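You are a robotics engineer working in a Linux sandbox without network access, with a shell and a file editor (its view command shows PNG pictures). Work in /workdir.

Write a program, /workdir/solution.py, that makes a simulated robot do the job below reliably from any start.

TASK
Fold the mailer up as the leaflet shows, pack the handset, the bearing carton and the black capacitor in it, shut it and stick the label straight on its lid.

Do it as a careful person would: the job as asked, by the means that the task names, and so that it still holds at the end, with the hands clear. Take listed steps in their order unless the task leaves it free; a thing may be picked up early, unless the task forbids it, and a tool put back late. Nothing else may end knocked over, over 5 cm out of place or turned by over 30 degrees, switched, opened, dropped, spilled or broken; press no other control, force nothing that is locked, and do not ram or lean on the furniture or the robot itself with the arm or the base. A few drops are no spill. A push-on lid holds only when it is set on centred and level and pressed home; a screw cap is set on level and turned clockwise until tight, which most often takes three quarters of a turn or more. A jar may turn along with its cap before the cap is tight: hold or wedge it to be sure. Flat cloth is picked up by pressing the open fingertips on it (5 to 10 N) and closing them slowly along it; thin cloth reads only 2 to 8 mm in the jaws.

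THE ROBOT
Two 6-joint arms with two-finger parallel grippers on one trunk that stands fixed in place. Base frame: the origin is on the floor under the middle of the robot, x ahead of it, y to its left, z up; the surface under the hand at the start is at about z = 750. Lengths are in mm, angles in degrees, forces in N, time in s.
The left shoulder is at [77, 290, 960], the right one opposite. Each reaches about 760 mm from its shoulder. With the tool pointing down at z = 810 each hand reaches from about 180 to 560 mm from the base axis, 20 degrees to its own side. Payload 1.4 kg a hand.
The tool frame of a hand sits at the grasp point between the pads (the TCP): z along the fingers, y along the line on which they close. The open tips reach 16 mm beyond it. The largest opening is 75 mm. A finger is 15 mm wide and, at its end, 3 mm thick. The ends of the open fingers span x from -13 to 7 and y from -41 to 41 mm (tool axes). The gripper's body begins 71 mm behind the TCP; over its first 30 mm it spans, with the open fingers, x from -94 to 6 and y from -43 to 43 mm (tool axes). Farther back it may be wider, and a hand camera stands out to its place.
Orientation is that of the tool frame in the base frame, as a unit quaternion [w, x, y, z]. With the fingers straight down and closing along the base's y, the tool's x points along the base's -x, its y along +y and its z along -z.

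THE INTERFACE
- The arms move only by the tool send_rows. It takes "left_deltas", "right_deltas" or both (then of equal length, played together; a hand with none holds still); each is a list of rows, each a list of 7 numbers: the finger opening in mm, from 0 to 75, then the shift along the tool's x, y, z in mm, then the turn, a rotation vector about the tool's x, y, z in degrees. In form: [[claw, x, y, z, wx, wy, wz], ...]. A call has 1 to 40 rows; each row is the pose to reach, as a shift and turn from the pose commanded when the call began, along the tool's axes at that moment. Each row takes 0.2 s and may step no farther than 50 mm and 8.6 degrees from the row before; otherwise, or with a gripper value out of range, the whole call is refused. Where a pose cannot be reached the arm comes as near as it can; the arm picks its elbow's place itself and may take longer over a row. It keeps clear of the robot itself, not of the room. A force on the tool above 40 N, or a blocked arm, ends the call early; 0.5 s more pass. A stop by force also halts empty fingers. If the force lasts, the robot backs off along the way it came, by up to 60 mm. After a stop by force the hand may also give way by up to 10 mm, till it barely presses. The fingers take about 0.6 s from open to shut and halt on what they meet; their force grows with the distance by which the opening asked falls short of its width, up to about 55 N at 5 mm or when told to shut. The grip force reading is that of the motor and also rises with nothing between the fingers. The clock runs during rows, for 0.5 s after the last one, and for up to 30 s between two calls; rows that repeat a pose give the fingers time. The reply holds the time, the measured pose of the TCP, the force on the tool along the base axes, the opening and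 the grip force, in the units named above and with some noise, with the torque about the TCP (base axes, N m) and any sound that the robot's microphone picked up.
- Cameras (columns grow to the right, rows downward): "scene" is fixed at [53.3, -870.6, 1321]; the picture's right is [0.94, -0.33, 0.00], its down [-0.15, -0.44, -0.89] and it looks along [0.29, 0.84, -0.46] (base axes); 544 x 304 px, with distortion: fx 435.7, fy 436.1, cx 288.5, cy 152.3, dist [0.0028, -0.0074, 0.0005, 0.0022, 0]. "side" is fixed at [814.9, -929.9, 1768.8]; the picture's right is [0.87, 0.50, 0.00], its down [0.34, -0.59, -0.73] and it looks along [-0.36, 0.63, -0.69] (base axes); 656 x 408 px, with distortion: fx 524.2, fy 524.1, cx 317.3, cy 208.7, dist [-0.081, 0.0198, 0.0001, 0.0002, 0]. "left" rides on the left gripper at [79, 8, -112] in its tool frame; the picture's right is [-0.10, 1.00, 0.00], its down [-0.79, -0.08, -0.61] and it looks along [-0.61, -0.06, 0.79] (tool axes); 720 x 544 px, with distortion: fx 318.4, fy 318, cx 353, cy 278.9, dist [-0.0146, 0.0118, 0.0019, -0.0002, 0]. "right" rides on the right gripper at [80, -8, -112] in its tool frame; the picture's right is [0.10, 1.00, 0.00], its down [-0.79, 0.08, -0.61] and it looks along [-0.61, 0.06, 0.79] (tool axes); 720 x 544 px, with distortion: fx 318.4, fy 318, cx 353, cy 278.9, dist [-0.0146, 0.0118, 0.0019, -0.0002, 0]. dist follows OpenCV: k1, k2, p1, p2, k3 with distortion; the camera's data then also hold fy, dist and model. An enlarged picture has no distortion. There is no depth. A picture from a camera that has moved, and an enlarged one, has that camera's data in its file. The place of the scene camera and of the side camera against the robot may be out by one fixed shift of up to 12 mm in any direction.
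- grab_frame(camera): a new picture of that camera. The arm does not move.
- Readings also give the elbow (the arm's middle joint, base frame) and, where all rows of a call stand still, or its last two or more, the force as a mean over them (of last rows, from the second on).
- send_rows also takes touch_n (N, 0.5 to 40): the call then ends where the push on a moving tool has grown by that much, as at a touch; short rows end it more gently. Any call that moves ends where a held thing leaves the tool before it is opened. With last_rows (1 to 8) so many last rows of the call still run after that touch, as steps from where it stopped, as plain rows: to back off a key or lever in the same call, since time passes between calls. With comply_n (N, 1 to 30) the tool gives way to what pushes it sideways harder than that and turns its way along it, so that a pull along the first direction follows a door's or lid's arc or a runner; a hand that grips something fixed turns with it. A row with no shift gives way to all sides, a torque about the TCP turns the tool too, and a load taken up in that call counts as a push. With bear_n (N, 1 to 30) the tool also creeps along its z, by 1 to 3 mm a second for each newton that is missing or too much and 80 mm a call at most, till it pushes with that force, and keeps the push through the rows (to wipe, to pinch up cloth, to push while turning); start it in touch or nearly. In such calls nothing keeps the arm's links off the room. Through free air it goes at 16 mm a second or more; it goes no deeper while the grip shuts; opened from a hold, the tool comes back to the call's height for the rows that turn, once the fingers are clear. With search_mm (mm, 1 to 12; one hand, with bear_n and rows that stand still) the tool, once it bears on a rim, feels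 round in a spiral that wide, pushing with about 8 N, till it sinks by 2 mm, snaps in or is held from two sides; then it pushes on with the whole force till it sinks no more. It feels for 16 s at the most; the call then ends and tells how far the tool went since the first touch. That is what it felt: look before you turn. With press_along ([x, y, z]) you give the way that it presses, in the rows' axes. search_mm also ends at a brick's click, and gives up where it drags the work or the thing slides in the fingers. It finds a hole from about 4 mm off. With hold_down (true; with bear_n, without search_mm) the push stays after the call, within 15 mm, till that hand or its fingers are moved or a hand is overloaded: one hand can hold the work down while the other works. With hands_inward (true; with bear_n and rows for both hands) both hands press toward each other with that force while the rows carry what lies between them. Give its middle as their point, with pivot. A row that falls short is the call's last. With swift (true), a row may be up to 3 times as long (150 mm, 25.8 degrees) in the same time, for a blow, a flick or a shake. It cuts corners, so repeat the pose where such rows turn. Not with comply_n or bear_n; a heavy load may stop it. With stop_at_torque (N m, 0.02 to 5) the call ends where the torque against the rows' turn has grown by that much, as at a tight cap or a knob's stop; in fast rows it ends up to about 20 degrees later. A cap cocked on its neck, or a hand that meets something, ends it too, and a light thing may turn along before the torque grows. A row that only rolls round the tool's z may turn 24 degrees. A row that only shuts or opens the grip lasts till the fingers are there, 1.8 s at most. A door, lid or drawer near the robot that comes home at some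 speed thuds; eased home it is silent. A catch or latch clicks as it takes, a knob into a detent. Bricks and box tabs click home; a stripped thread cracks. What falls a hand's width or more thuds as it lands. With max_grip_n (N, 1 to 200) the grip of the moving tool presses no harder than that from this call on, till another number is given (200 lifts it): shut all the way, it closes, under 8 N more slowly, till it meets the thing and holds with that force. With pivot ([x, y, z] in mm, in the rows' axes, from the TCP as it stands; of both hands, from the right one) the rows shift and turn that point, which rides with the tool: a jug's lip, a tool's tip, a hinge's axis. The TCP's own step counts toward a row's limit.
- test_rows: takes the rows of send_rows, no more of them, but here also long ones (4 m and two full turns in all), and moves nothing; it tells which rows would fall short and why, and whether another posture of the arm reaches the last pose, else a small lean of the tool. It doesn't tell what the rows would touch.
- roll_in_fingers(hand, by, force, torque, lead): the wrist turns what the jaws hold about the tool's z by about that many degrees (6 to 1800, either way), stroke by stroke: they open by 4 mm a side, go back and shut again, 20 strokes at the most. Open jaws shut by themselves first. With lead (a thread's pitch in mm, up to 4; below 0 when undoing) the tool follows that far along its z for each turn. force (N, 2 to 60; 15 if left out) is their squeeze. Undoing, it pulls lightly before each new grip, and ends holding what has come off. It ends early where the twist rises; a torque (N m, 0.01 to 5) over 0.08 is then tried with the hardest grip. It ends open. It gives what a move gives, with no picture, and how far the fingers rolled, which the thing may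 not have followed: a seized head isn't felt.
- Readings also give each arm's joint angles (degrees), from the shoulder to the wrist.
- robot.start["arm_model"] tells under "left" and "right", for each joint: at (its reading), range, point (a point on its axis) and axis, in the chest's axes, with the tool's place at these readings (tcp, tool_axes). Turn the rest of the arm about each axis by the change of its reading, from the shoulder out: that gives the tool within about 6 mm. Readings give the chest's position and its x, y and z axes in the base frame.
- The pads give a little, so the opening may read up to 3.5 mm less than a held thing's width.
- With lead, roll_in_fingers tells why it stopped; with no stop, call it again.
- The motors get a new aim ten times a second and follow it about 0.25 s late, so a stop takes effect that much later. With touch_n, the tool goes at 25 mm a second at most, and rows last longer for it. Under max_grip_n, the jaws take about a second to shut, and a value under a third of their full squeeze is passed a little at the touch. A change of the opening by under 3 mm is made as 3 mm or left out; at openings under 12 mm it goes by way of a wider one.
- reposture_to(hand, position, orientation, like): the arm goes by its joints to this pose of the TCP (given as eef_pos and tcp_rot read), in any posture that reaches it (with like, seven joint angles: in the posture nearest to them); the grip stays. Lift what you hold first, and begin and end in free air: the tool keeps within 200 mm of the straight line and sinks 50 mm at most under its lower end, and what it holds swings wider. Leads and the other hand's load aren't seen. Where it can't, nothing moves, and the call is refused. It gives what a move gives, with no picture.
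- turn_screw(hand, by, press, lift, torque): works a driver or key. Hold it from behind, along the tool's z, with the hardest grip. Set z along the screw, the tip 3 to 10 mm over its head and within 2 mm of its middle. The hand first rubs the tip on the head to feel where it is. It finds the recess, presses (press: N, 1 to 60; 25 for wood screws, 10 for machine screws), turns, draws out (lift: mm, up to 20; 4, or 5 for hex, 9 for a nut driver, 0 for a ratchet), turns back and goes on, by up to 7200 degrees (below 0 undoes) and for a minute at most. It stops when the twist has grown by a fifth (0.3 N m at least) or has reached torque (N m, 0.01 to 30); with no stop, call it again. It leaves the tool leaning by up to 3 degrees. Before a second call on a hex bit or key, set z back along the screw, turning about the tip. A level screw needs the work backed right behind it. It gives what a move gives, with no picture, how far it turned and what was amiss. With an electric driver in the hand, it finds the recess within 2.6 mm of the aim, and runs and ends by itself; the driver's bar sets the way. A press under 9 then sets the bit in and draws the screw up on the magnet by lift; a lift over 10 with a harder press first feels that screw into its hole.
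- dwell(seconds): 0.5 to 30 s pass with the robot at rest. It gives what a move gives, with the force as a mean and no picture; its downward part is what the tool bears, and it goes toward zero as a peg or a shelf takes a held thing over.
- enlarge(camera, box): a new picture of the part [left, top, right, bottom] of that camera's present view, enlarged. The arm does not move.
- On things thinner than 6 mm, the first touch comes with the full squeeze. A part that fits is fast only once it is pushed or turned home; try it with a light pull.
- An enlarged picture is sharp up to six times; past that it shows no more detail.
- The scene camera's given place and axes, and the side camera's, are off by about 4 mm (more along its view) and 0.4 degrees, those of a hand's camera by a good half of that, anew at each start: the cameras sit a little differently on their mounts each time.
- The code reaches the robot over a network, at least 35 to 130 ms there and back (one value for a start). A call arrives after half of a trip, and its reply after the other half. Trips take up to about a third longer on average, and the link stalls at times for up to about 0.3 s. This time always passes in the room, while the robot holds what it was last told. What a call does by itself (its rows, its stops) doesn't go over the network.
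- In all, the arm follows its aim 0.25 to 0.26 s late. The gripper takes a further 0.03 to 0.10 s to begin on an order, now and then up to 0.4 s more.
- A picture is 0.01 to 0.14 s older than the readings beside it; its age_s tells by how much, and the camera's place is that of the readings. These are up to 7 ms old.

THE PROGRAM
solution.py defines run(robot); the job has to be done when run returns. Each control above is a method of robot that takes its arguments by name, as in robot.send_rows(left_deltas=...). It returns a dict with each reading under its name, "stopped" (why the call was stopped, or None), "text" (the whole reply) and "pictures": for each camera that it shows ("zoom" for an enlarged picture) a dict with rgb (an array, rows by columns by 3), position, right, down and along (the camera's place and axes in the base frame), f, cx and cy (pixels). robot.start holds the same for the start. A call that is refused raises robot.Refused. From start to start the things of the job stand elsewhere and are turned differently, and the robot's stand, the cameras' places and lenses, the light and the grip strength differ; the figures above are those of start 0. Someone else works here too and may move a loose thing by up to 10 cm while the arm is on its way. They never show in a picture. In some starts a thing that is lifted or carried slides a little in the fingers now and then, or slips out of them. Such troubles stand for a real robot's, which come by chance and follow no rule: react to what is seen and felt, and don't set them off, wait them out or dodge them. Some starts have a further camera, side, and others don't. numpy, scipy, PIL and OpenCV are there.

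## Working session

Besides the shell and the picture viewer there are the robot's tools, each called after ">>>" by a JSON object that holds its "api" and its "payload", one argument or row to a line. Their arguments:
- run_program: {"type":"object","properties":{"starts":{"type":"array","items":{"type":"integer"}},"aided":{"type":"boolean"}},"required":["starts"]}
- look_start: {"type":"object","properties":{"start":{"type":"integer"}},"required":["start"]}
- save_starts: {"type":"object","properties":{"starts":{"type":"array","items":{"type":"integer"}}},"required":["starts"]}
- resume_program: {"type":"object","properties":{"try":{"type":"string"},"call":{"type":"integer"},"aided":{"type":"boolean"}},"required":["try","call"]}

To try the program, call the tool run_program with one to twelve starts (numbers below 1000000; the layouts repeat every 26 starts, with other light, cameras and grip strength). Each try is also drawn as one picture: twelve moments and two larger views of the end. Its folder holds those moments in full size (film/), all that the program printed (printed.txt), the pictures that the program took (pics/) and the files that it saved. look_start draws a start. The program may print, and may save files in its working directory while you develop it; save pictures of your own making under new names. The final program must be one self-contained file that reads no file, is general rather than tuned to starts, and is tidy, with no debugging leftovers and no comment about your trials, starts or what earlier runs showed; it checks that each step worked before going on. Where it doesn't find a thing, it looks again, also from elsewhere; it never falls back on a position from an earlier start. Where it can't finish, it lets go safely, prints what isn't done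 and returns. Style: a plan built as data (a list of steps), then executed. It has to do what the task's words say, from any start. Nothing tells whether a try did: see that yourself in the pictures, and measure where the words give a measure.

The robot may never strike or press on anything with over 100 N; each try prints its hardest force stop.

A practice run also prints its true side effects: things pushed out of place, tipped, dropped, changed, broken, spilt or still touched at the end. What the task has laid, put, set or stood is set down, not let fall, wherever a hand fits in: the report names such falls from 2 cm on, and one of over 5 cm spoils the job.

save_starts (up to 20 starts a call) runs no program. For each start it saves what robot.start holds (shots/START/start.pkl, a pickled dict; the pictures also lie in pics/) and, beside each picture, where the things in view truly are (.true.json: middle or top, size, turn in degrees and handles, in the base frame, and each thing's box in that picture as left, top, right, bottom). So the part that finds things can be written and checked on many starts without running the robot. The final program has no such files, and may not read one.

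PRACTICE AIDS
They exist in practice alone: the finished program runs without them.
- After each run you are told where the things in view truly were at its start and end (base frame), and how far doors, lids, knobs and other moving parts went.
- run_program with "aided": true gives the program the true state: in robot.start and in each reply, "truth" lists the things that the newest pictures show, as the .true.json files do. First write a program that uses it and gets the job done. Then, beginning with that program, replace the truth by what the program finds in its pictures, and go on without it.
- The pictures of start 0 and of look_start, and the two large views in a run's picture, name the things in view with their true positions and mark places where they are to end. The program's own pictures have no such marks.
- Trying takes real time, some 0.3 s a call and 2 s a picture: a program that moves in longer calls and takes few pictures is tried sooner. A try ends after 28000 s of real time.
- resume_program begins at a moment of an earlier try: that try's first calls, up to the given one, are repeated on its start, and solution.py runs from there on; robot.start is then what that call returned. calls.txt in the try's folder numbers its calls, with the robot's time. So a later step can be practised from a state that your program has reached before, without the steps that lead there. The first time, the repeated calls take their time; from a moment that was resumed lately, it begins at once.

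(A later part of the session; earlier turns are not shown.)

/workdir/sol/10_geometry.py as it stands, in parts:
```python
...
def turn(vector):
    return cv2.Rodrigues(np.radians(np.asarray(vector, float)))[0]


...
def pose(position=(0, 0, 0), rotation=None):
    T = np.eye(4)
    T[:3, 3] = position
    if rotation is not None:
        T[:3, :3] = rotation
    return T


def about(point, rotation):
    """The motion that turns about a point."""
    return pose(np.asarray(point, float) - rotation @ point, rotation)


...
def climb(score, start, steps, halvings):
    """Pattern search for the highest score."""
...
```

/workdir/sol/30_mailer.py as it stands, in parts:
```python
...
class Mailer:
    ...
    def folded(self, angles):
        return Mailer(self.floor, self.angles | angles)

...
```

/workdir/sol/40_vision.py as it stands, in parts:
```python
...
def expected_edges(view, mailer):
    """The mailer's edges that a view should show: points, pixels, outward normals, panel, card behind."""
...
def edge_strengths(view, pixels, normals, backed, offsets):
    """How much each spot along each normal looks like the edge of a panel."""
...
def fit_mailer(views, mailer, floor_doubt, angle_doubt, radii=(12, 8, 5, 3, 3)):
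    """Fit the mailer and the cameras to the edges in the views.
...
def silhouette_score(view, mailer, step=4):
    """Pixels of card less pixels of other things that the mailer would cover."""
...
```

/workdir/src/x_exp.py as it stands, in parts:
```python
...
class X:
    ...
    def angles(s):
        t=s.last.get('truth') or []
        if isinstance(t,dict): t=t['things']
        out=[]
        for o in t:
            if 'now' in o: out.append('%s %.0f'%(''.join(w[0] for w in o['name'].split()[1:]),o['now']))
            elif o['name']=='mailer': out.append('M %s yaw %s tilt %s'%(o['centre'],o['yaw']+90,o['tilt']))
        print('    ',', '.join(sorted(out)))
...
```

```bash
cd /workdir && cat sol/70_skills.py sol/90_plan.py
```

```text
# ---------------------------------------------------------------------------- what a hand can do

FINGER_ENDS = corners((-7.6, 5), (-3, 3), (16,))
PINCH_FORCE = 25
PIN_FORCE = 16
SET_SHARE = 0.59      # so much of a fold stays in the card
SWEEP_LEANS = (15, 30, 45, 57)
CREASE_STIFFNESS = {'front': 5.6, 'back': 5.6, 'lid': 6.0, 'tuck': 2.8, 'wing': 3.0, 'ear': 0.7}    # N mm per degree


def possible(plan, *args):
    """Whether a way to do something can be planned."""
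    with suppress(Trouble):
        return bool(plan(*args))


def first_way(plan, options):
    """The plan for the first of these options that has one."""
    for option in options[:-1]:
        with suppress(Trouble):
            return plan(option)
    return plan(options[-1])


def nearer_first(point):
    return sorted(HANDS, key=lambda hand: -SIGN[hand] * (point[1] + 20))


def leaning(cell, leans, step=30):
    """All ways to hold the tool at these leans, square to the mailer."""
    return [aim(cell.mailer.yaw() + heading, lean, spin) for lean in leans for heading in (range(0, 360, step) if lean else (0,))
            for spin in range(0, 360, step)]


def swivel_costs(rotations, most=35):
    rotations = np.array(rotations)
    apart = np.degrees(np.arccos(((np.einsum('aij,bij->ab', rotations, rotations) - 1) / 2).clip(-1, 1)))
    return np.where(apart <= most, 0.2 * apart, np.inf)


def standing(point, rotation, normal=UP):
    """The pose in which the shut fingertips just touch a surface at a point."""
    T = at(point, rotation)
    return pose(-normal * ((apply(T, FINGER_ENDS) - point) @ normal).min()) @ T


def backed(T, distance):
    return T @ pose((0, 0, -distance))


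def raised(T, height):
    return pose(height * UP) @ T


def swept_by(cell, hand, poses, opening=0):
    """Points on a hand in all of these poses."""
    arm = cell.arms[hand]
    return thinned(np.vstack([arm.cloud(arm.readings_for(T), opening) for T in poses]))


def watch(cell, hand, height=30):
    """Stand back to the hand's own side, its camera on the mailer."""
    target = cell.mailer.point('floor', 10, 30 * SIGN[hand], height)
    cell.travel(hand, cell.vantage(hand, target, 310, heading=cell.mailer.yaw() - 60 * SIGN[hand], lean=36 + height / 5))


def come_down(cell, hand, T, force, height=25, most=5):
    """Set the shut fingertips down at a pose and press with a force."""
    cell.approach(hand, raised(T, height), 0)
    cell.glide(hand, [raised(T, 4)])
    cell.settle(hand, 2, 1)
    cell.glide(hand, [T, T], [ZERO, -force * UP], 40, wait=0.2)
    if cell.miss(hand)[2] > most + 0.3 * force:
        raise Trouble(f'the {hand} hand finds nothing to press on')


def lift_off(cell, hand, height=25):
    T = cell.arms[hand].target()
    cell.glide(hand, [T, raised(T, height)], ZERO, 70)


def pin_pose(cell, hand, points, states=(), leans=(0, 15, 30, 42), toward=UP, without=(), beside=NOTHING):
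    """How to press on one of these points, clear of the states to come; the wrist would lie toward a direction."""
    later = thinned(np.vstack([beside] + [cell.obstacles(hand, state, without) for state in (cell.mailer, *states)]))
    options = list(product(points, leaning(cell, leans, 15)))
    place = lambda option, k: raised(standing(*option), 25 * k)
    penalties = np.array([20 * (1 - unit(R @ WRIST) @ unit(toward)) for _, R in options])
    penalties += np.repeat(range(len(points)), len(options) // len(points))
    return cell.choose(hand, options, place, [later, cell.obstacles(hand, without=without)], penalties=penalties)[0]


def pinch_poses(cell, hand, panel, spot, states, headings, bends=None, flips=(1, -1), opening=0, without=(), through=()):
    """How to hold a panel by its faces at a spot in each state; the jaws may turn it to any of the bends.

    With an opening, two poses come first: before and around the panel as it is now.
    through names further panels that lie between the fingers.
    """
    options = list(product(headings, flips, bends or [cell.mailer.angles[panel]]))
    grips = [pose((*spot, 0), rz(heading) @ [[0, 0, 1], [flip, 0, 0], [0, flip, 0]]) for heading, flip, _ in options]
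    first = 2 * (opening > 0)
    states = [states[0]] * first + list(states)
    scenes = [cell.obstacles(hand, state, without + (panel, *through) * (k >= first)) for k, state in enumerate(states)]
    place = lambda i, k: backed(states[k].folded({panel: options[i][2]}).poses[panel] @ grips[i], 45 * (k < first - 1))
    change = [[0.2 * abs(a[2] - b[2]) if a[:2] == b[:2] and abs(a[2] - b[2]) < 21 else np.inf for a in options] for b in options]
    return cell.choose(hand, range(len(options)), place, scenes, [opening] * first + [5] * (len(states) - first),
                       np.array(change), np.array([abs(bend - cell.mailer.angles[panel]) / 20 for _, _, bend in options]))


def squeeze(cell, hand, force=PINCH_FORCE):
    cell.grip(hand, 0, force, 1.2)
    if not cell.pinches(hand):
        raise Trouble(f'the {hand} fingers miss the card')


def pinch(cell, hand, grip, opening=30):
    cell.approach(hand, backed(grip, 45), opening)
    cell.glide(hand, [grip])
    cell.settle(hand, 2, 1)
    squeeze(cell, hand)


def holding(cell, hand, panel, measured=False):
    """Gives, for a state of the mailer, the pose of the hand that holds this panel."""
    arm = cell.arms[hand]
    grip = inv(cell.mailer.poses[panel]) @ (arm.tool() if measured else arm.target())
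    return lambda state: state.poses[panel] @ grip


def let_go(cell, hand, opening=30, distance=45):
    cell.grip(hand, opening)
    cell.glide(hand, [backed(cell.arms[hand].target(), distance)], ZERO, 90)


def push_through(cell, hand, poses, forces, speed=60, most=10):
    """Follow poses against the expected forces; what the fingertips fall short of one adds to the push."""
    extra = 0.0
    for k, (T, force) in enumerate(zip(poses, forces)):
        way, last = unit(force), k == len(poses) - 1
        for _ in range(2 + last):
            cell.glide(hand, [T], force + extra * way, speed)
            extra = np.clip(extra + 0.9 * cell.push_force(hand, way), -np.linalg.norm(force), most)
            if abs(cell.miss(hand) @ way) < (2 if last else 6):
                break
        if np.linalg.norm(cell.miss(hand)) > HELD_UP:
            raise Trouble(f'the {hand} hand is held up by something')


def insist(cell, hand, T, force, speed, **options):
    """Go on to a pose though what is between the fingers gives way."""
    for _ in range(5):
        with suppress(Slip):
            return cell.glide(hand, [T], force, speed, **options)
    raise Trouble(f'the {hand} hand does not get on')


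def sprung_back(angle):
    """Where a crease comes to rest after it was held at an angle."""
    return max(0.0, min(SET_SHARE * angle, angle - 24))


def overfold(angle):
    return angle / SET_SHARE


@lru_cache(maxsize=None)
def finger_cloud():
    """Points along the edges of the shut fingers."""
    edges = [(x, s * thick, 16 - height) for height, width, thick in FINGER for x in (5, 5 - width) for s in (1, -1)]
    return np.vstack([spaced(a, b, 4) for a, b in zip(edges, edges[4:])])


def behind(mailer, panel, spot, rotation):
    """The shut fingers, their tips under a spot, just touching a panel's outer face; the tips' gap; the lever of the touch."""
    frame, (_, point, axis, outline) = mailer.poses[panel], PANELS[panel]
    T = at(mailer.point(panel, *spot), rotation)
    fingers = apply(inv(frame) @ T, finger_cloud())
    fingers = fingers[inside(outline, fingers)]
    depth = fingers[:, 2].max()
    touch = fingers[fingers[:, 2] > depth - 1].mean(0) * (1, 1, 0)
    return pose(-(depth + CARD / 2) * frame[:3, 2]) @ T, depth, np.linalg.norm(np.cross(touch - point, axis))


def sweep_poses(cell, hand, panel, spot, states, forces, rotations=None, ending=None, beside=NOTHING):
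    """How to come in behind a panel and push it through the states, at one spot or at one for each.

    Two poses of approach come first.
    """
    rotations = rotations or leaning(cell, SWEEP_LEANS)
    spots = np.broadcast_to(spot, (len(states), 2))[[0, 0, *range(len(states))]]
    states = [states[0], states[0], *states]
    scenes = [np.vstack([cell.obstacles(hand, state, (panel,) * (k > 1)), beside]) for k, state in enumerate(states)]
    touches = [[behind(state, panel, spot, R) for R in rotations] for state, spot in zip(states[2:], spots[2:])]
    touches = touches[:1] * 2 + touches
    depths, levers = np.array([[touch[1:] for touch in row] for row in touches]).transpose(2, 0, 1)

    def place(i, k):
        T = touches[k][i][0]
        height = lambda T: apply(T, FINGER_ENDS)[:, 2].min() - BOARD_Z
        if k > 1:
            return T if height(T) > 4 else None
        T = pose(-8 * states[k].poses[panel][:3, 2]) @ T
        return backed(raised(T, max(0, 3 - height(T))), 40 * (k == 0))

    wanted = np.array([[0.85 * lever_of(panel, spot)] for spot in spots])
    penalties = np.where(depths < 32, depths / 2 + (wanted - levers).clip(0, None) ** 2 / 8, np.inf)
    if ending is not None:
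        penalties[-1] += swivel_costs([ending, *rotations])[0, 1:]
    return cell.choose(hand, range(len(rotations)), place, scenes, change=swivel_costs(rotations), penalties=penalties,
                       forces=[ZERO, ZERO, *forces], steady=3)


def stages(mailer, crease, end, step=20):
    """The states on the way to a crease's angle."""
    return [mailer.folded({crease: angle}) for angle in spaced(mailer.angles[crease], end, step)]


def crease_moment(crease, angle, rest):
    """The moment in N mm that holds a crease at an angle, if it would rest at another."""
    return CREASE_STIFFNESS[crease.split()[-1]] * (angle - max(rest, sprung_back(angle)))


def lever_of(panel, spot):
    _, point, axis, _ = PANELS[panel]
    return np.linalg.norm(np.cross((*spot, 0) - point, axis))


def push_forces(states, panel, spot):
    """The forces with which a fingertip pushes a panel; it lifts as little as its friction allows."""
    forces = []
    for state in states:
        normal = state.poses[panel][:3, 2]
        way = unit(normal * (1, 1, 0.4 if normal[2] > 0 else 1))
        moment = crease_moment(panel, state.angles[panel], states[0].angles[panel])
        forces.append(way / (way @ normal) * moment / lever_of(panel, spot))
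    return np.array(forces)


def sweep(cell, hand, panel, track, end, rest, **manner):
    """Push a panel over to an angle, hold it there and let it spring back to about its rest.

    On the way the fingertips slide along a track of spots on the panel; they return at its last one.
    """
    states = stages(cell.mailer, panel, end)
    angles = [state.angles[panel] for state in states]
    spots = np.array([np.interp(angles, np.linspace(0, end, len(track)), along) for along in zip(*track)]).T
    forces = push_forces(states, panel, spots[-1])
    poses = sweep_poses(cell, hand, panel, spots, states, forces, **manner)
    cell.travel(hand, poses[0], 0)
    cell.glide(hand, poses[1:3])
    push_through(cell, hand, poses[3:], forces[1:], most=2.5 + np.linalg.norm(forces[-1]))
    cell.mailer = states[-1]
    snap(cell, 'pushed', ()); tipinfo(cell, hand)
    cell.wait(4)
    before = states[0].folded({panel: states[0].angles[panel] - 12})
    back = [pose(state.point(panel, *spots[-1]) - state.point(panel, *there)) @ T
            for T, state, there in zip(poses[1:], [before, *states], [spots[0], *spots]) if state.angles[panel] > rest - 38][::-1]
    cell.glide(hand, back[1:] + [backed(back[-1], 40)], ZERO, 90)
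    cell.mailer = cell.mailer.folded({panel: rest})


def fold_over(cell, hand, panel, track, wanted, least, doubts, height=30, **manner):
    """Fold a panel over, harder each time, till it is seen to stay beyond the least angle; the other hand holds the mailer.

    doubts names other creases that may move.
    """
    for more in (0, 6, 12, None):
        if cell.mailer.angles[panel] > least:
            return
        if cell.mailer.angles['back'] < UPRIGHT - 8:
            raise Trouble('the back wall has sunk')
        if more is not None:
            sweep(cell, hand, panel, track, overfold(wanted) + more, wanted, **manner)
            watch(cell, hand, height)
            cell.look(HANDS, doubts | {panel: 14}, (5, 5, 0.6, 0.6, 0.6, 2.5))
            report(cell, 'swept')
    raise Trouble(f'the {panel} does not stay folded')
# ---------------------------------------------------------------------------- the plan

Stage = namedtuple('Stage', 'job done creases steps')      # creases: those that a mishap in this stage may leave anywhere


def bent(*limits):
    """The check that creases, each followed by its least angle, are folded."""
    return lambda cell: all(cell.mailer.angles[crease] > least for crease, least in zip(limits[::2], limits[1::2]))


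def side_stage(side, place):
    holder = OTHER[side]
    parts = [f'{side} {part}' for part in ('outer', 'top', 'inner', 'back ear', 'front ear')]
    return Stage(f'fold the {side} ears in and roll the {side} wall over them', lambda cell: rolled_in(cell, side), ['back', *parts],
                 [(hold_box, holder), (shift_box, holder, place), (square_back_wall, side), (fold_back_ear, side),
                  (fold_front_ear, side), (square_back_wall, side), (roll_side, side)])


def packing_stage(name):
    return Stage(f'pack the {name}', lambda cell: packed(cell, name) and not still_to_slide(cell, name), [],
                 [(park, 'right'), (put_in, name), (slide_over, name)])


PLAN = [
    Stage('find the mailer, the items and the label', lambda cell: cell.label is not None, None,
          [(find_mailer,), (calibrate_arms,), (survey,)]),
    Stage('clear the space', lambda cell: not in_the_way(cell), [], [(clear_space,)]),
    Stage('lift the lid off the board', bent('back', 15), ['front', 'back', 'left wing'],
          [(slide_to_edge,), (clear_space,), (tip_blank,), (take_wing,), (bend_front_wall,), (carry_blank,), (bend_back_wall,)]),
    Stage('fold the back wall up', bent('back', UPRIGHT), ['back', 'lid', 'left wing'], [(retake_wing,), (raise_back_wall,)]),
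    Stage('fold the front wall up', bent('front', UPRIGHT), ['front'], [(raise_front_wall,)]),
    side_stage('left', work_place),
    Stage('let the box go', lambda cell: not cell.pinches('right'), [], [(release_box, 'right')]),
    side_stage('right', place_off_feeder),
    Stage('draw the box to where it is packed', lambda cell: off_place(place_of(cell.mailer), packing_place(cell)) < 60, [],
          [(hold_box, 'left'), (shift_box, 'left', packing_place), (release_box, 'left')]),
    *map(packing_stage, PLACES),
    Stage('fold the tuck and the right wing in', bent('tuck', FLAPS['tuck'][2], 'right wing', FLAPS['right wing'][2]),
          ['lid', 'tuck', 'right wing'],
          [(look_at_box,), (hold_lid, 'left', 'left wing'), (fold_flap, 'right', 'tuck'), (fold_flap, 'right', 'right wing'),
           (release_lid, 'left')]),
    Stage('fold the left wing in', bent('left wing', FLAPS['left wing'][2]), ['lid', 'tuck', 'left wing'],
          [(hold_lid, 'right', 'tuck'), (fold_flap, 'left', 'left wing'), (release_lid, 'right')]),
    Stage('shut the lid', bent('lid', SHUT - 4), ['lid', 'tuck'], [(shut_lid,), (press_lid,)]),
    Stage('peel the label off its feeder', lambda cell: cell.label_grip is not None, [], [(peel_label,)]),
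    Stage('stick the label on the lid', lambda cell: cell.labelled, [], [(lay_label,), (stick_label,), (smooth_label,)]),
    Stage('leave the lid shut', bent('lid', SHUT - 4), ['lid'], [(shut_lid,), (press_lid,)]),
]


# ---------------------------------------------------------------------------- carrying it out

ATTEMPTS = 5


def free_hand(cell, hand):
    """Stop pressing, let go and draw back."""
    arm = cell.arms[hand]
    insist(cell, hand, arm.tool(), ZERO, 60)
    if arm.tip()[2] < BOARD_Z + 15:
        with suppress(Trouble):
            insist(cell, hand, raised(arm.target(), 9), ZERO, 40)
    if arm.tip()[2] < BOARD_Z + 100 or cell.touches(hand):
        cell.grip(hand, min(75, arm.width + 14))
        for distance in (70, 35):
            with suppress(Trouble):
                return insist(cell, hand, backed(arm.target(), distance), ZERO, 60)


def recover(cell, creases):
    """After a mishap: free the hands, but for one that holds the label, and see how the mailer lies now."""
    hands = [hand for hand in HANDS if hand == 'left' or cell.label_grip is None]
    for hand in hands:
        free_hand(cell, hand)
    if creases is None:
        return
    cell.mailer = cell.mailer.level()
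    for height in (30, 110):
        with suppress(Trouble):
            for hand in hands:
                watch(cell, hand, height)
            cell.look(hands, dict.fromkeys(creases, 22), (30, 30, 0.3, 0.2, 0.2, 12))
            return cell.look(hands, dict.fromkeys(creases, 5))
    raise Trouble('the mailer is not to be seen')


def perform(cell, action, *arguments):
    action(cell, *arguments)


def carry_out(cell, stage):
    """Take a stage's steps and check its result; after a mishap, look again and try anew."""
    for _ in range(ATTEMPTS):
        try:
            for step in stage.steps:
                perform(cell, *step)
            if stage.done(cell):
                return True
            raise Trouble('the result is not as it should be')
        except (Trouble, cell.robot.Refused) as trouble:
            print(f'Trying to {stage.job}: {trouble}')
        with suppress(Trouble, cell.robot.Refused):
            recover(cell, stage.creases)
            if stage.done(cell):
                return True
    return False


def run(robot):
    cell = Cell(robot)
    for number, stage in enumerate(PLAN):
        if not carry_out(cell, stage):
            print('Not done: ' + '; '.join(later.job for later in PLAN[number:]) + '.')
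            break
    else:
        print('The mailer is folded, packed, shut and labelled.')
    for hand, action in product(HANDS, (free_hand, park)):
        with suppress(Trouble, robot.Refused):
            action(cell, hand)
```

```bash
cd /workdir && cat dev/g6.py dev/g7.py dev/g8.py; cat dev/harness.py; cat dev/ed.py
```

```text
# collect looks of earlier runs -> dev/looks.pkl
exec(open('/workdir/dev/lib.py').read())
out=[]
class X: pass
for d in sorted(glob.glob('/workdir/runs/07[4-9]_start*')+glob.glob('/workdir/runs/080_start*')):
    r=d.split('/')[-1]; N=view_numbers(r); f=d+'/detail.txt'
    if not os.path.exists(f): f=d+'/printed.txt'
    step=None
    for l in open(f):
        m=re.match(r'== \d+ (\w+) ?(.*?) ?\(call',l)
        if m: step=m[1]; args=m[2].split(); continue
        m=re.match(r'\s+\[(\d+) t\d+ (swept|real|recovered|tilt)',l)
        if not m: continue
        n=int(m[1]); ns=[k for k in N if n-4<k<=n]; tag=m[2]
        if not ns or ns[-1]!=n: continue
        while len(ns)>1 and ns[1]!=ns[0]+1: ns.pop(0)
        fd=FLAT_ON_BOARD; ad=None
        if tag=='swept':
            fd=(5,5,.6,.6,.6,2.5)
            if step=='raise_front_wall': ad={'back':3,'left front ear':10,'right front ear':10,'front':14}
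            if step=='fold_ear': ad={'back':10 if args[1]=='back' else 3,'front':2,'%s %s ear'%tuple(args):14}
            if step=='fold_flap': ad=LID_PARTS|{' '.join(args[1:]):14}
        elif tag=='tilt': fd=(3,3,4,4,4,2); ad={'front':3,args[0]+' outer':2}
        elif tag=='real':
            ad={'raise_back_wall':{'back':10,'lid':6,'left wing':12},'raise_front_wall':{'front':3,'back':3,'left front ear':5,'right front ear':5},'hold_box':{'front':3},
                'shift_box':{'front':3,'back':3,'lid':3},'release_box':{'front':3,'back':3,'lid':3},'release_lid':LID_PARTS,'hold_lid':LID_PARTS,'look_at_box':LID_PARTS|{'front':2},'carry_blank':{'front':5,'back':3,'lid':3}}.get(step)
            if step=='square_back_wall': ad={'back':10,'lid':5,args[0]+' wing':8}
            if step=='roll_side': ad={args[0]+' outer':3,args[0]+' inner':8,'back':2,'lid':3}
            fd={'hold_box':(4,4,.3,.2,.2,2.5),'hold_lid':(3,3,1,1,1,2),'look_at_box':(12,12,.3,.2,.2,6),'carry_blank':(8,8,8,3,3,3)}.get(step,fd)
        if ad is None: continue
        ang={}; fl=None; names=[]
        for k in ns:
            p=pickle.load(open(d+'/v%04d.pkl'%k,'rb')); c=X(); c.robot=X(); c.robot.truth=p['truth']; a,b=true_state(c); ang.update(b); fl=a or fl; names.append(p['name'])
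        while names and names[0] not in HANDS: names.pop(0); ns.pop(0)
        if fl is None or not ns or 'to_world' not in p['state']: continue
        W=p['state']['to_world']; out.append(dict(run=r,ns=ns,step=step+' '+tag,fd=fd,ad=ad,pos=apply(W,fl[0]),yaw=fl[1]+yaw_of(W),ang=ang))
pickle.dump(out,open('/workdir/dev/looks.pkl','wb')); print(len(out)); import collections; print(collections.Counter(o['step'] for o in out))
# g7.py [variant.py] : regression of track_mailer
exec(open('/workdir/dev/lib.py').read())
import multiprocessing as mp
cv2.setNumThreads(1)
L=pickle.load(open(os.environ.get('LOOKS','/workdir/dev/looks.pkl'),'rb')); NOSIDE=os.environ.get('NOSIDE')
for a in sys.argv[1:]:
    if a.endswith('.py'): exec(open(a).read())
def load(o):
    V=[load_view(o['run'],k) for k in o['ns']]; c=V[0][1]; vs=[v for v,_ in V if not (NOSIDE and v.name=='side')]
    for v in vs:
        if v.name in HANDS: st=abs(c.arms[v.name].lead).max(); v.doubt=(1+.4*st,.2+.1*st)
    return vs,(c.mailer.level() if o['fd'][2]<=1 else c.mailer)
def job(o):
    vs,m=load(o); t=time.process_time(); mm,sh=track_mailer(vs,m,o['fd'],o['ad'])
    return mm.floor[:2,3]-o['pos'][:2],wrap(mm.yaw()-o['yaw']),{n:(mm.angles[n]-o['ang'][n],m.angles[n]-o['ang'][n]) for n in o['ad'] if n in o['ang']},sh,time.process_time()-t
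if __name__=='__main__':
    R=mp.Pool(2).map(job,L,4); P=np.array([np.linalg.norm(r[0]) for r in R]); A=np.array([abs(e[0]) for r in R for e in r[2].values()]); S=np.array([r[3] for r in R])
    for o,r in zip(L,R):
        if np.linalg.norm(r[0])>4 or any(abs(e[0])>7 for e in r[2].values()) or r[3]<.4: print(o['run'],o['ns'][-1],o['step'],r[0],'%.1f'%r[1],' '.join('%s %.0f(%.0f)'%(short(n),*e) for n,e in r[2].items() if abs(e[0])>4),'share %.2f'%r[3])
    print('n',len(R),'pos median %.1f p90 %.1f >4: %d'%(np.median(P),np.percentile(P,90),(P>4).sum()),'angle median %.1f p90 %.1f >7: %d of %d'%(np.median(A),np.percentile(A,90),(A>7).sum(),len(A)),'share p5 %.2f'%np.percentile(S,5),'cpu %.1f'%np.mean([r[4] for r in R]))
exec(open('/workdir/dev/g7.py').read().split("if __name__")[0])
for r,n,p in (('080_start21',341,'left back ear'),('080_start10',314,'front')):
    o=[o for o in L if o['run']==r and o['ns'][-1]==n][0]; vs,m=load(o); print(r,[v.name for v in vs])
    for a in range(20,131,10):
        mm=m.folded({p:a}); E=[]
        for v in vs:
            pts,px,nn,pan,bk=expected_edges(v,mm); k=np.array([p in lineage(list(PANELS)[i]) for i in pan],bool)
            s=edge_strengths(v,px[k],nn[k],bk[k],np.arange(-4,4.1,1)).max(1) if k.any() else np.zeros(0); E.append('%d/%d'%((s>9).sum(),len(s)))
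        print(a,np.round([silhouette_score(v,mm)-silhouette_score(v,m) for v in vs]),E)


# ======== dev harness
final_run=run
import pickle, time, traceback, glob, os
np.set_printoptions(precision=1, suppress=True, linewidth=220)
import builtins
def print(*a,**k):
    t=' '.join(map(str,a))
    if LOGGING: open('detail.txt','a').write(t+'\n')
    if not LOGGING or t.startswith(('Trying','Not done','The mailer','   label-lid')): builtins.print(t[:150] if LOGGING else t,**k)
LOGGING=False
class Spy:
    def __init__(s, robot, n=0):
        s._r=robot; s.start=robot.start; s.Refused=robot.Refused; s.n=n; s.truth=robot.start.get('truth'); s.clock=0; s.pic=None; s.log=[]
    def __getattr__(s, name):
        f=getattr(s._r,name)
        def call(**k):
            r=f(**k); s.n+=1
            if r.get('truth') is not None: s.truth=r['truth']
            s.clock=r.get('clock',s.clock)
            for t in r.get('truth') or []:
                if t['name'] in ('mailer','label',*ITEMS):
                    p=np.array(t['centre']); o=s.__dict__.setdefault('last',{}).get(t['name'],p); s.last[t['name']]=p
                    if np.linalg.norm(p-o)>12: print('   MOVED',s.n,t['name'],o,'->',p,'yaw',t['yaw'],'tilt',t['tilt'])
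            if r.get('pictures'): s.pic=list(r['pictures'].values())[0]
            for key in r:
                if 'sound' in key or 'heard' in key: print('   SOUND',s.n,key,r[key])
            if name=='test_rows' and 'every row' not in r['text']: print('   VERDICT',s.n,r['text'][:200].replace('\n',' '))
            if name=='send_rows':
                t=r['text'].split('clock')[0].strip()
                if t or r['stopped']: print('   TEXT',s.n,r['stopped'],t[:400])
                for l in r['text'].split('\n'):
                    if 'out of reach' in l or 'leant' in l: print('   REACH',s.n,l[:220])
                s.log.append((s.n,{a:b for a,b in r.items() if a not in('pictures',)}))
            return r
        return call
def state_of(cell):
    d=dict(cell.__dict__); d.pop('robot'); d['arms']={h:dict(a.__dict__) for h,a in cell.arms.items()}
    d['mailer']=None if cell.mailer is None else (cell.mailer.floor,cell.mailer.angles); return d
def restore(cell,d):
    d=dict(d); arms={}; d.setdefault('clicks',0); d.setdefault('end',400. if d['label'] is None else d['label'][1,3]+760); d.setdefault('labelled',False); d.setdefault('label_grip',None)
    for h,a in d['arms'].items(): arms[h]=Arm(h); arms[h].__dict__.update(a)
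    d['arms']=arms; d['mailer']=d['mailer'] and Mailer(*d['mailer']); cell.__dict__.update(d)
TNAME={'front wall':'front','back wall':'back','lid':'lid','tuck flap':'tuck'}
def true_state(cell):
    fl=None; ang={}
    for t in cell.robot.truth or []:
        n=t['name']
        if n=='mailer': fl=(np.array(t['centre']),t['yaw']+90,t['tilt'])
        elif n.startswith('mailer ') and 'now' in t:
            k=n[7:]; k=TNAME.get(k,k).replace(' outer wall',' outer').replace(' inner wall',' inner').replace(' wall top',' top').replace(' lid wing',' wing'); ang[k]=t['now']
    return fl,ang
def short(n): return ''.join(w[0] for w in n.split()).upper() if ' ' in n else n
def report(cell,tag=''):
    m=cell.mailer; fl,ang=true_state(cell); s='   [%d t%.0f %s]'%(cell.robot.n,cell.robot.clock,tag)
    if m is not None:
        s+=' M %s yaw %.1f'%(m.floor[:3,3],m.yaw())
        if fl is not None:
            W=getattr(cell,'to_world',np.eye(4)); s+=' (true %s %.0f tilt %s)'%(apply(W,fl[0]),wrap(fl[1]+yaw_of(W)),fl[2])
        s+=' '+' '.join('%s %.0f/%s'%(short(n),m.angles.get(n,-999),'%.0f'%ang[n] if n in ang else '?') for n in list(CREASES)+[k for k in ang if k not in CREASES] if (abs(m.angles.get(n,9))>2.5 or abs(ang.get(n,0))>2.5) and not (m.angles['left inner']>45 and m.angles['right inner']>45 and not cell.items.get('handset',np.eye(4))[2,3]<762.5 and n.split()[-1] in ('ear','outer','top','inner')))
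    print(s)
def tipinfo(cell,h,tag=''):
    a=cell.arms[h]; print('   [%d %s] %s tip(m) %s miss %s F %s w %.1f'%(cell.robot.n,tag,h[0],apply(inv(cell.mailer.floor),a.tip()),cell.miss(h),a.force,a.width))
_view=Cell.view
def spy_view(cell,camera,*a):
    v=_view(cell,camera,*a)
    if isinstance(cell.robot,Spy):
        st=state_of(cell); st.pop('fixed')
        pickle.dump(dict(pic=cell.robot.pic,camera=v.camera,clear=np.packbits(v.clear),name=camera,state=st,truth=cell.robot.truth),open('v%04d.pkl'%cell.robot.n,'wb'))
    return v
Cell.view=spy_view
def snap(cell,tag='',cams=('scene','side')):
    if not cams: cell.robot.grab_frame(camera='scene')
    for c in cams:
        if c in HANDS or c in cell.fixed: cell.view(c)
    report(cell,tag)
def run(robot):
    global PLAN, recover, ATTEMPTS, LOGGING
    LOGGING=True
    k0=0; flat=[(i,st) for i,S in enumerate(PLAN) for st in S.steps]; ATTEMPTS=TRIES
    if RESUME:
        run_,k0=RESUME; ck=pickle.load(open(glob.glob('/workdir/runs/%s/ck%02d.pkl'%(run_,k0))[0],'rb'))
        cell=Cell.__new__(Cell); restore(cell,ck['state']); cell.robot=Spy(robot,ck['n'])
    else: cell=Cell(Spy(robot))
    class Stop(BaseException): pass
    skip=[k0]
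    def wrapped(k,action):
        def go(cell,*args):
            if k<skip[0]: return
            skip[0]=0
            if not os.path.exists('ck%02d.pkl'%k): pickle.dump(dict(state=state_of(cell),n=cell.robot.n),open('ck%02d.pkl'%k,'wb'))
            if k==STOP: raise Stop
            t=time.time(); c=time.process_time(); n=cell.robot.n; print('== %d %s %s (call %d)'%(k,action.__name__,' '.join(getattr(a,'__name__',a) for a in args),cell.robot.n))
            try: action(cell,*args)
            except Exception as e:
                print('FAILED',repr(e),[f.name+':'+str(f.lineno) for f in traceback.extract_tb(e.__traceback__)][1:])
                for h in HANDS: cell.mailer and tipinfo(cell,h)
                try: snap(cell,'fail',('scene','side','left','right'))
                except Exception as e2: print(repr(e2))
                raise
            finally: pickle.dump(cell.robot.log,open('log.pkl','wb'))
            if action is calibrate_arms:
                fl,_=true_state(cell)
                if fl is not None: cell.to_world=cell.mailer.floor@inv(lying(fl[0][0],fl[0][1],fl[1]))
            if cell.robot.n>n and action is not park: report(cell,'real %.0f cpu %.0f'%(time.time()-t,time.process_time()-c))
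        return go
    PLAN=[S._replace(steps=[(wrapped(k,st[0]),*st[1:]) for k,(j,st) in enumerate(flat) if j==i]) for i,S in enumerate(PLAN) if i>=flat[k0][0]]
    _recover=recover
    def recover(cell,creases):
        try: _recover(cell,creases)
        except Exception as e:
            print('RECOVERY FAILED',repr(e),[f.name+':'+str(f.lineno) for f in traceback.extract_tb(e.__traceback__)][1:]); raise
        finally: report(cell,'recovered')
    globals()['Cell']=lambda r:cell
    try: final_run(cell.robot)
    except Stop: pass
    snap(cell,'end',('side',))
    T={t['name']:t for t in cell.robot.truth or []}
    if 'label' in T and 'mailer lid' in T and hasattr(cell,'to_world'):
        t=T['label']; y=T['mailer']['yaw']+90 if 'mailer' in T else cell.mailer.yaw()-yaw_of(cell.to_world)
        print('   label-lid',rz(-y)@(np.subtract(t['centre'],T['mailer lid']['centre'])),'yaw %.0f'%wrap(t['yaw']+90-y,90),'tilt',t['tilt'])
import glob
def sub(old,new,count=1):
    hits=[f for f in sorted(glob.glob('/workdir/sol/*.py')) if old in open(f).read()]
    assert len(hits)==1,(old,hits)
    s=open(hits[0]).read(); assert count==0 or s.count(old)==count,(old,s.count(old))
    open(hits[0],'w').write(s.replace(old,new))
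```

```bash
cd /workdir && cp -r sol sol_bak_ctx15 && cat > dev/va1.py <<'EOF'
LAM=float(os.environ.get('LAM',40)); PRI=float(os.environ.get('PRI',2)); RAD=float(os.environ.get('RAD',3))
def edge_score(view, mailer):
    _, pixels, normals, _, backed = expected_edges(view, mailer)
    strength = edge_strengths(view, pixels, normals, backed, np.arange(-RAD, RAD+.1))
    return np.sum(np.where(strength.max(1) > 9, 1, -1))
def track_mailer(views, mailer, floor_doubt, angle_doubt):
    names = list(angle_doubt)
    doubt = np.r_[floor_doubt, [angle_doubt[n] for n in names]]
    loose = np.flatnonzero(doubt > 1)
    def changed(values):
        step = np.zeros(len(doubt))
        step[loose] = values
        moved = mailer.moved(pose(step[:3]) @ about(mailer.floor[:3, 3], turn(step[3:6])))
        return moved.folded({n: mailer.angles[n] + d for n, d in zip(names, step[6:])})
    def score(values):
        guess = changed(values)
        return sum(silhouette_score(view, guess) for view in views) - 2 * np.sum((values / doubt[loose]) ** 2)
    start = np.zeros(len(loose))
    for k in np.flatnonzero((loose >= 6) & (doubt[loose] >= 10)):
        start = max((start + share * doubt[loose[k]] * np.eye(len(loose))[k] for share in np.arange(-5, 2.1, 0.5)), key=score)
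    rough = changed(climb(score, start, doubt[loose], 3)[0])
    fitted, share = fit_mailer(views, rough, floor_doubt, angle_doubt)
    best = fitted
    for name in names:
        if angle_doubt[name] >= 10:
            def merit(angle):
                guess = best.folded({name: angle})
                return sum(silhouette_score(v, guess) + LAM * edge_score(v, guess) for v in views) - PRI * ((angle - mailer.angles[name]) / angle_doubt[name]) ** 2
            best = best.folded({name: max([best.angles[name], *(mailer.angles[name] + angle_doubt[name] * np.arange(-5, 2.1, 0.25))], key=merit)})
    if best.angles != fitted.angles:
        return fit_mailer(views, best, floor_doubt, angle_doubt, (5,3,3))
    return fitted, share
EOF
export OMP_NUM_THREADS=1; python3 dev/g7.py; for l in 20 100; do echo LAM $l; LAM=$l python3 dev/g7.py dev/va1.py; done
```

```text
076_start3 513 roll_side real [-0.6  1.4] 0.4 LI -10(-2) share 0.67
077_start1 437 fold_ear swept [0.8 8.7] -0.1 back 60(69) share 0.42
077_start11 466 hold_box real [-2.5  3.2] -0.1  share 0.50
080_start10 314 raise_front_wall swept [ 0.6 -0.2] -0.5 LFE 10(1) front 33(4) share 0.64
080_start10 322 raise_front_wall real [ 1.6 -0.2] -0.4 front 37(34) LFE 15(10) share 0.66
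080_start10 337 hold_box real [3.4 2.2] -0.3 front -5(-1) share 0.61
080_start9 165 carry_blank real [0.5 0.1] -2.5 back -9(-15) lid 8(2) share 0.86
n 178 pos median 1.1 p90 2.1 >4: 3 angle median 1.0 p90 3.7 >7: 8 of 394 share p5 0.57 cpu 0.3
LAM 20
076_start3 513 roll_side real [-0.6  1.4] 0.4 LI -10(-2) share 0.67
077_start1 319 raise_front_wall swept [ 1.3 -0. ] -0.2 LFE 9(1) share 0.62
077_start1 437 fold_ear swept [0.7 6.7] -0.2 back 60(69) LFE 10(-2) share 0.41
077_start11 377 fold_ear swept [0.4 0.1] 0.3 LBE -8(13) share 0.74
077_start11 466 hold_box real [-2.5  3.2] -0.1  share 0.50
077_start17 374 raise_front_wall swept [0.3 0.1] -0.2 RFE 9(2) share 0.80
080_start10 314 raise_front_wall swept [0.2 0.7] -0.4 front 21(4) share 0.66
080_start10 322 raise_front_wall real [ 1.6 -0.2] -0.4 front 37(34) LFE 15(10) share 0.66
080_start10 337 hold_box real [3.4 2.2] -0.3 front -5(-1) share 0.61
080_start9 165 carry_blank real [0.5 0.1] -2.5 back -9(-15) lid 8(2) share 0.86
n 178 pos median 1.1 p90 2.2 >4: 3 angle median 1.0 p90 3.6 >7: 11 of 394 share p5 0.57 cpu 0.9
LAM 100
076_start3 513 roll_side real [-0.6  1.4] 0.4 LI -10(-2) share 0.67
077_start1 319 raise_front_wall swept [ 1.3 -0. ] -0.2 LFE 9(1) share 0.62
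077_start1 437 fold_ear swept [0.7 6.7] -0.2 back 60(69) LFE 10(-2) share 0.41
077_start11 377 fold_ear swept [0.4 0.1] 0.3 LBE -8(13) share 0.74
077_start11 466 hold_box real [-2.5  3.2] -0.1  share 0.50
077_start17 374 raise_front_wall swept [0.2 0.2] -0.2 RFE 15(2) front -5(17) share 0.79
080_start10 314 raise_front_wall swept [0.2 0.7] -0.4 front 21(4) share 0.66
080_start10 322 raise_front_wall real [ 1.6 -0.2] -0.4 front 37(34) LFE 15(10) share 0.66
080_start10 337 hold_box real [3.4 2.2] -0.3 front -5(-1) share 0.61
080_start9 165 carry_blank real [0.5 0.1] -2.5 back -9(-15) lid 8(2) share 0.86
n 178 pos median 1.1 p90 2.2 >4: 3 angle median 1.0 p90 3.7 >7: 11 of 394 share p5 0.57 cpu 0.9
```

```bash
cd /workdir && cat dev/v.py; cat dev/lib.py; python3 dev/g8.py; python3 dev/v.py 080_start10 2 700 o 311-314
```

```text
# v.py run cols width [o] n n n-m ...   (o: overlay belief)
exec(open('/workdir/dev/lib.py').read())
r=sys.argv[1]; a=sys.argv[4:]; N=view_numbers(r); sel=[]
for x in a:
    if x=='o': continue
    if x.startswith('-'): sel+=N[int(x):]
    elif '-' in x: lo,hi=map(int,x.split('-')); sel+=[n for n in N if lo<=n<=hi]
    else: sel.append(int(x))
ims=[]
for n in sel:
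    v,c=load_view(r,n); ims.append(label_im(overlay(v,c.mailer) if 'o' in a else v.raw[:,:,::-1].copy(),'%d %s'%(n,v.name)))
sheet(ims,int(sys.argv[2]),int(sys.argv[3])); print(sel)
import glob,pickle,json,sys,time
for f in sorted(glob.glob('/workdir/sol/*.py')): exec(compile(open(f).read(),f,'exec'))
np.set_printoptions(precision=2,suppress=True,linewidth=200)
def things(s):
    T={}
    for f in glob.glob(f'/workdir/shots/{s}/pics/*.true.json'):
        for t in json.load(open(f))['things']: T[t['name']]=t
    return T
def start(s): return pickle.load(open(f'/workdir/shots/{s}/start.pkl','rb'))
def rpose(r,h):
    w,x,y,z=r[h+'_tcp_rot']; return pose(r[h+'_eef_pos'],Rotation.from_quat([x,y,z,w]).as_matrix())
def overlay(v,m,path=None):
    im=(v.rgb[:,:,::-1]*(0.6+0.4*v.clear[...,None])).clip(0,255).astype(np.uint8).copy()
    pts,px,n,pan,bk=expected_edges(v,m)
    for u,b in zip(px,bk): cv2.circle(im,(int(round(u[0]*4)),int(round(u[1]*4))),4,(255,0,0) if b else (0,0,255),-1,8,2)
    if path: cv2.imwrite(path,im)
    return im
exec(open('/workdir/dev/harness.py').read().split('def run(robot)')[0].replace('Cell.view=spy_view',''))
np.set_printoptions(precision=1,suppress=True,linewidth=200)
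def rundir(r): return sorted(glob.glob('/workdir/runs/%s*'%r),key=len)[0]
def load_cell(r,k):
    c=Cell.__new__(Cell); restore(c,pickle.load(open(rundir(r)+'/ck%02d.pkl'%k,'rb'))['state']); return c
def load_view(r,n):
    d=pickle.load(open(rundir(r)+'/v%04d.pkl'%n,'rb')); v=View(d['pic'],d['camera'],(1,.2) if d['name'] in HANDS else (1,.08))
    v.clear=np.unpackbits(d['clear'])[:v.clear.size].reshape(v.clear.shape); c=Cell.__new__(Cell); restore(c,d['state']); v.name=d['name']; v.raw=d['pic']['rgb']
    class R: truth=d['truth']
    c.robot=R; return v,c
def view_numbers(r): return sorted(int(f[-8:-4]) for f in glob.glob(rundir(r)+'/v*.pkl'))
def sheet(ims,cols,W,path='/workdir/dev/m.png'):
    ims=[cv2.resize(i,(W,int(i.shape[0]*W/i.shape[1])),interpolation=cv2.INTER_AREA) for i in ims]; rows=[]
    for i in range(0,len(ims),cols):
        r=ims[i:i+cols]; H=max(a.shape[0] for a in r)
        rows.append(np.hstack([np.pad(a,((0,H-a.shape[0]),(0,0),(0,0))) for a in r]+[np.zeros((H,W,3),np.uint8)]*(cols-len(r))))
    cv2.imwrite(path,np.vstack(rows))
def label_im(im,t):
    im=np.ascontiguousarray(im); cv2.putText(im,t,(4,24),0,.8,(0,0,255),2); return im
080_start21 ['left', 'right', 'scene', 'side']
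20 [-78.   1.   0.   0.] ['6/27', '9/27', '0/0', '0/0']
30 [-28.   9.   0.   0.] ['15/38', '12/38', '0/0', '7/11']
40 [ 5. 11.  0.  0.] ['24/33', '24/38', '0/0', '7/11']
50 [5. 5. 0. 0.] ['0/0', '25/38', '0/0', '8/11']
60 [0. 1. 0. 0.] ['8/23', '19/38', '0/0', '15/18']
70 [ 0. -3.  0.  0.] ['16/38', '16/38', '0/0', '16/21']
80 [ 0. -3.  0.  0.] ['16/38', '16/38', '0/0', '13/21']
90 [0. 0. 0. 0.] ['15/38', '19/38', '0/0', '13/22']
100 [0. 6. 0. 0.] ['12/38', '25/38', '0/0', '15/21']
110 [ 0. 12.  0.  0.] ['13/38', '24/38', '0/0', '16/21']
120 [0. 8. 0. 0.] ['11/38', '18/38', '0/0', '15/19']
130 [ 0. -6.  0.  0.] ['12/38', '13/38', '0/0', '7/12']
080_start10 ['left', 'right', 'scene', 'side']
20 [ -772. -1189.  -386.  -193.] ['0/6', '0/68', '0/69', '0/25']
30 [ -729. -1036.  -330.  -145.] ['0/23', '0/123', '0/123', '0/37']
40 [-643. -857. -262.  -99.] ['0/24', '0/123', '2/123', '0/31']
50 [-386. -657. -204.  -68.] ['0/20', '0/123', '2/113', '3/28']
60 [  -9. -391. -110.  -31.] ['0/0', '1/123', '2/79', '3/27']
70 [  -9. -110.  -49.  -10.] ['3/30', '0/0', '0/0', '2/12']
80 [15. -1.  0.  0.] ['7/28', '0/0', '0/0', '0/0']
90 [-7.  0.  0.  0.] ['11/29', '52/116', '51/103', '20/23']
100 [-13.   0.   9.   0.] ['11/29', '31/111', '48/97', '20/41']
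110 [11.  0. 11.  0.] ['9/29', '27/102', '62/101', '17/46']
120 [13.  0. 11.  0.] ['13/30', '25/97', '62/98', '20/53']
130 [11.  0. 11.  0.] ['8/54', '24/95', '58/94', '17/54']
[311, 312, 313, 314]
```

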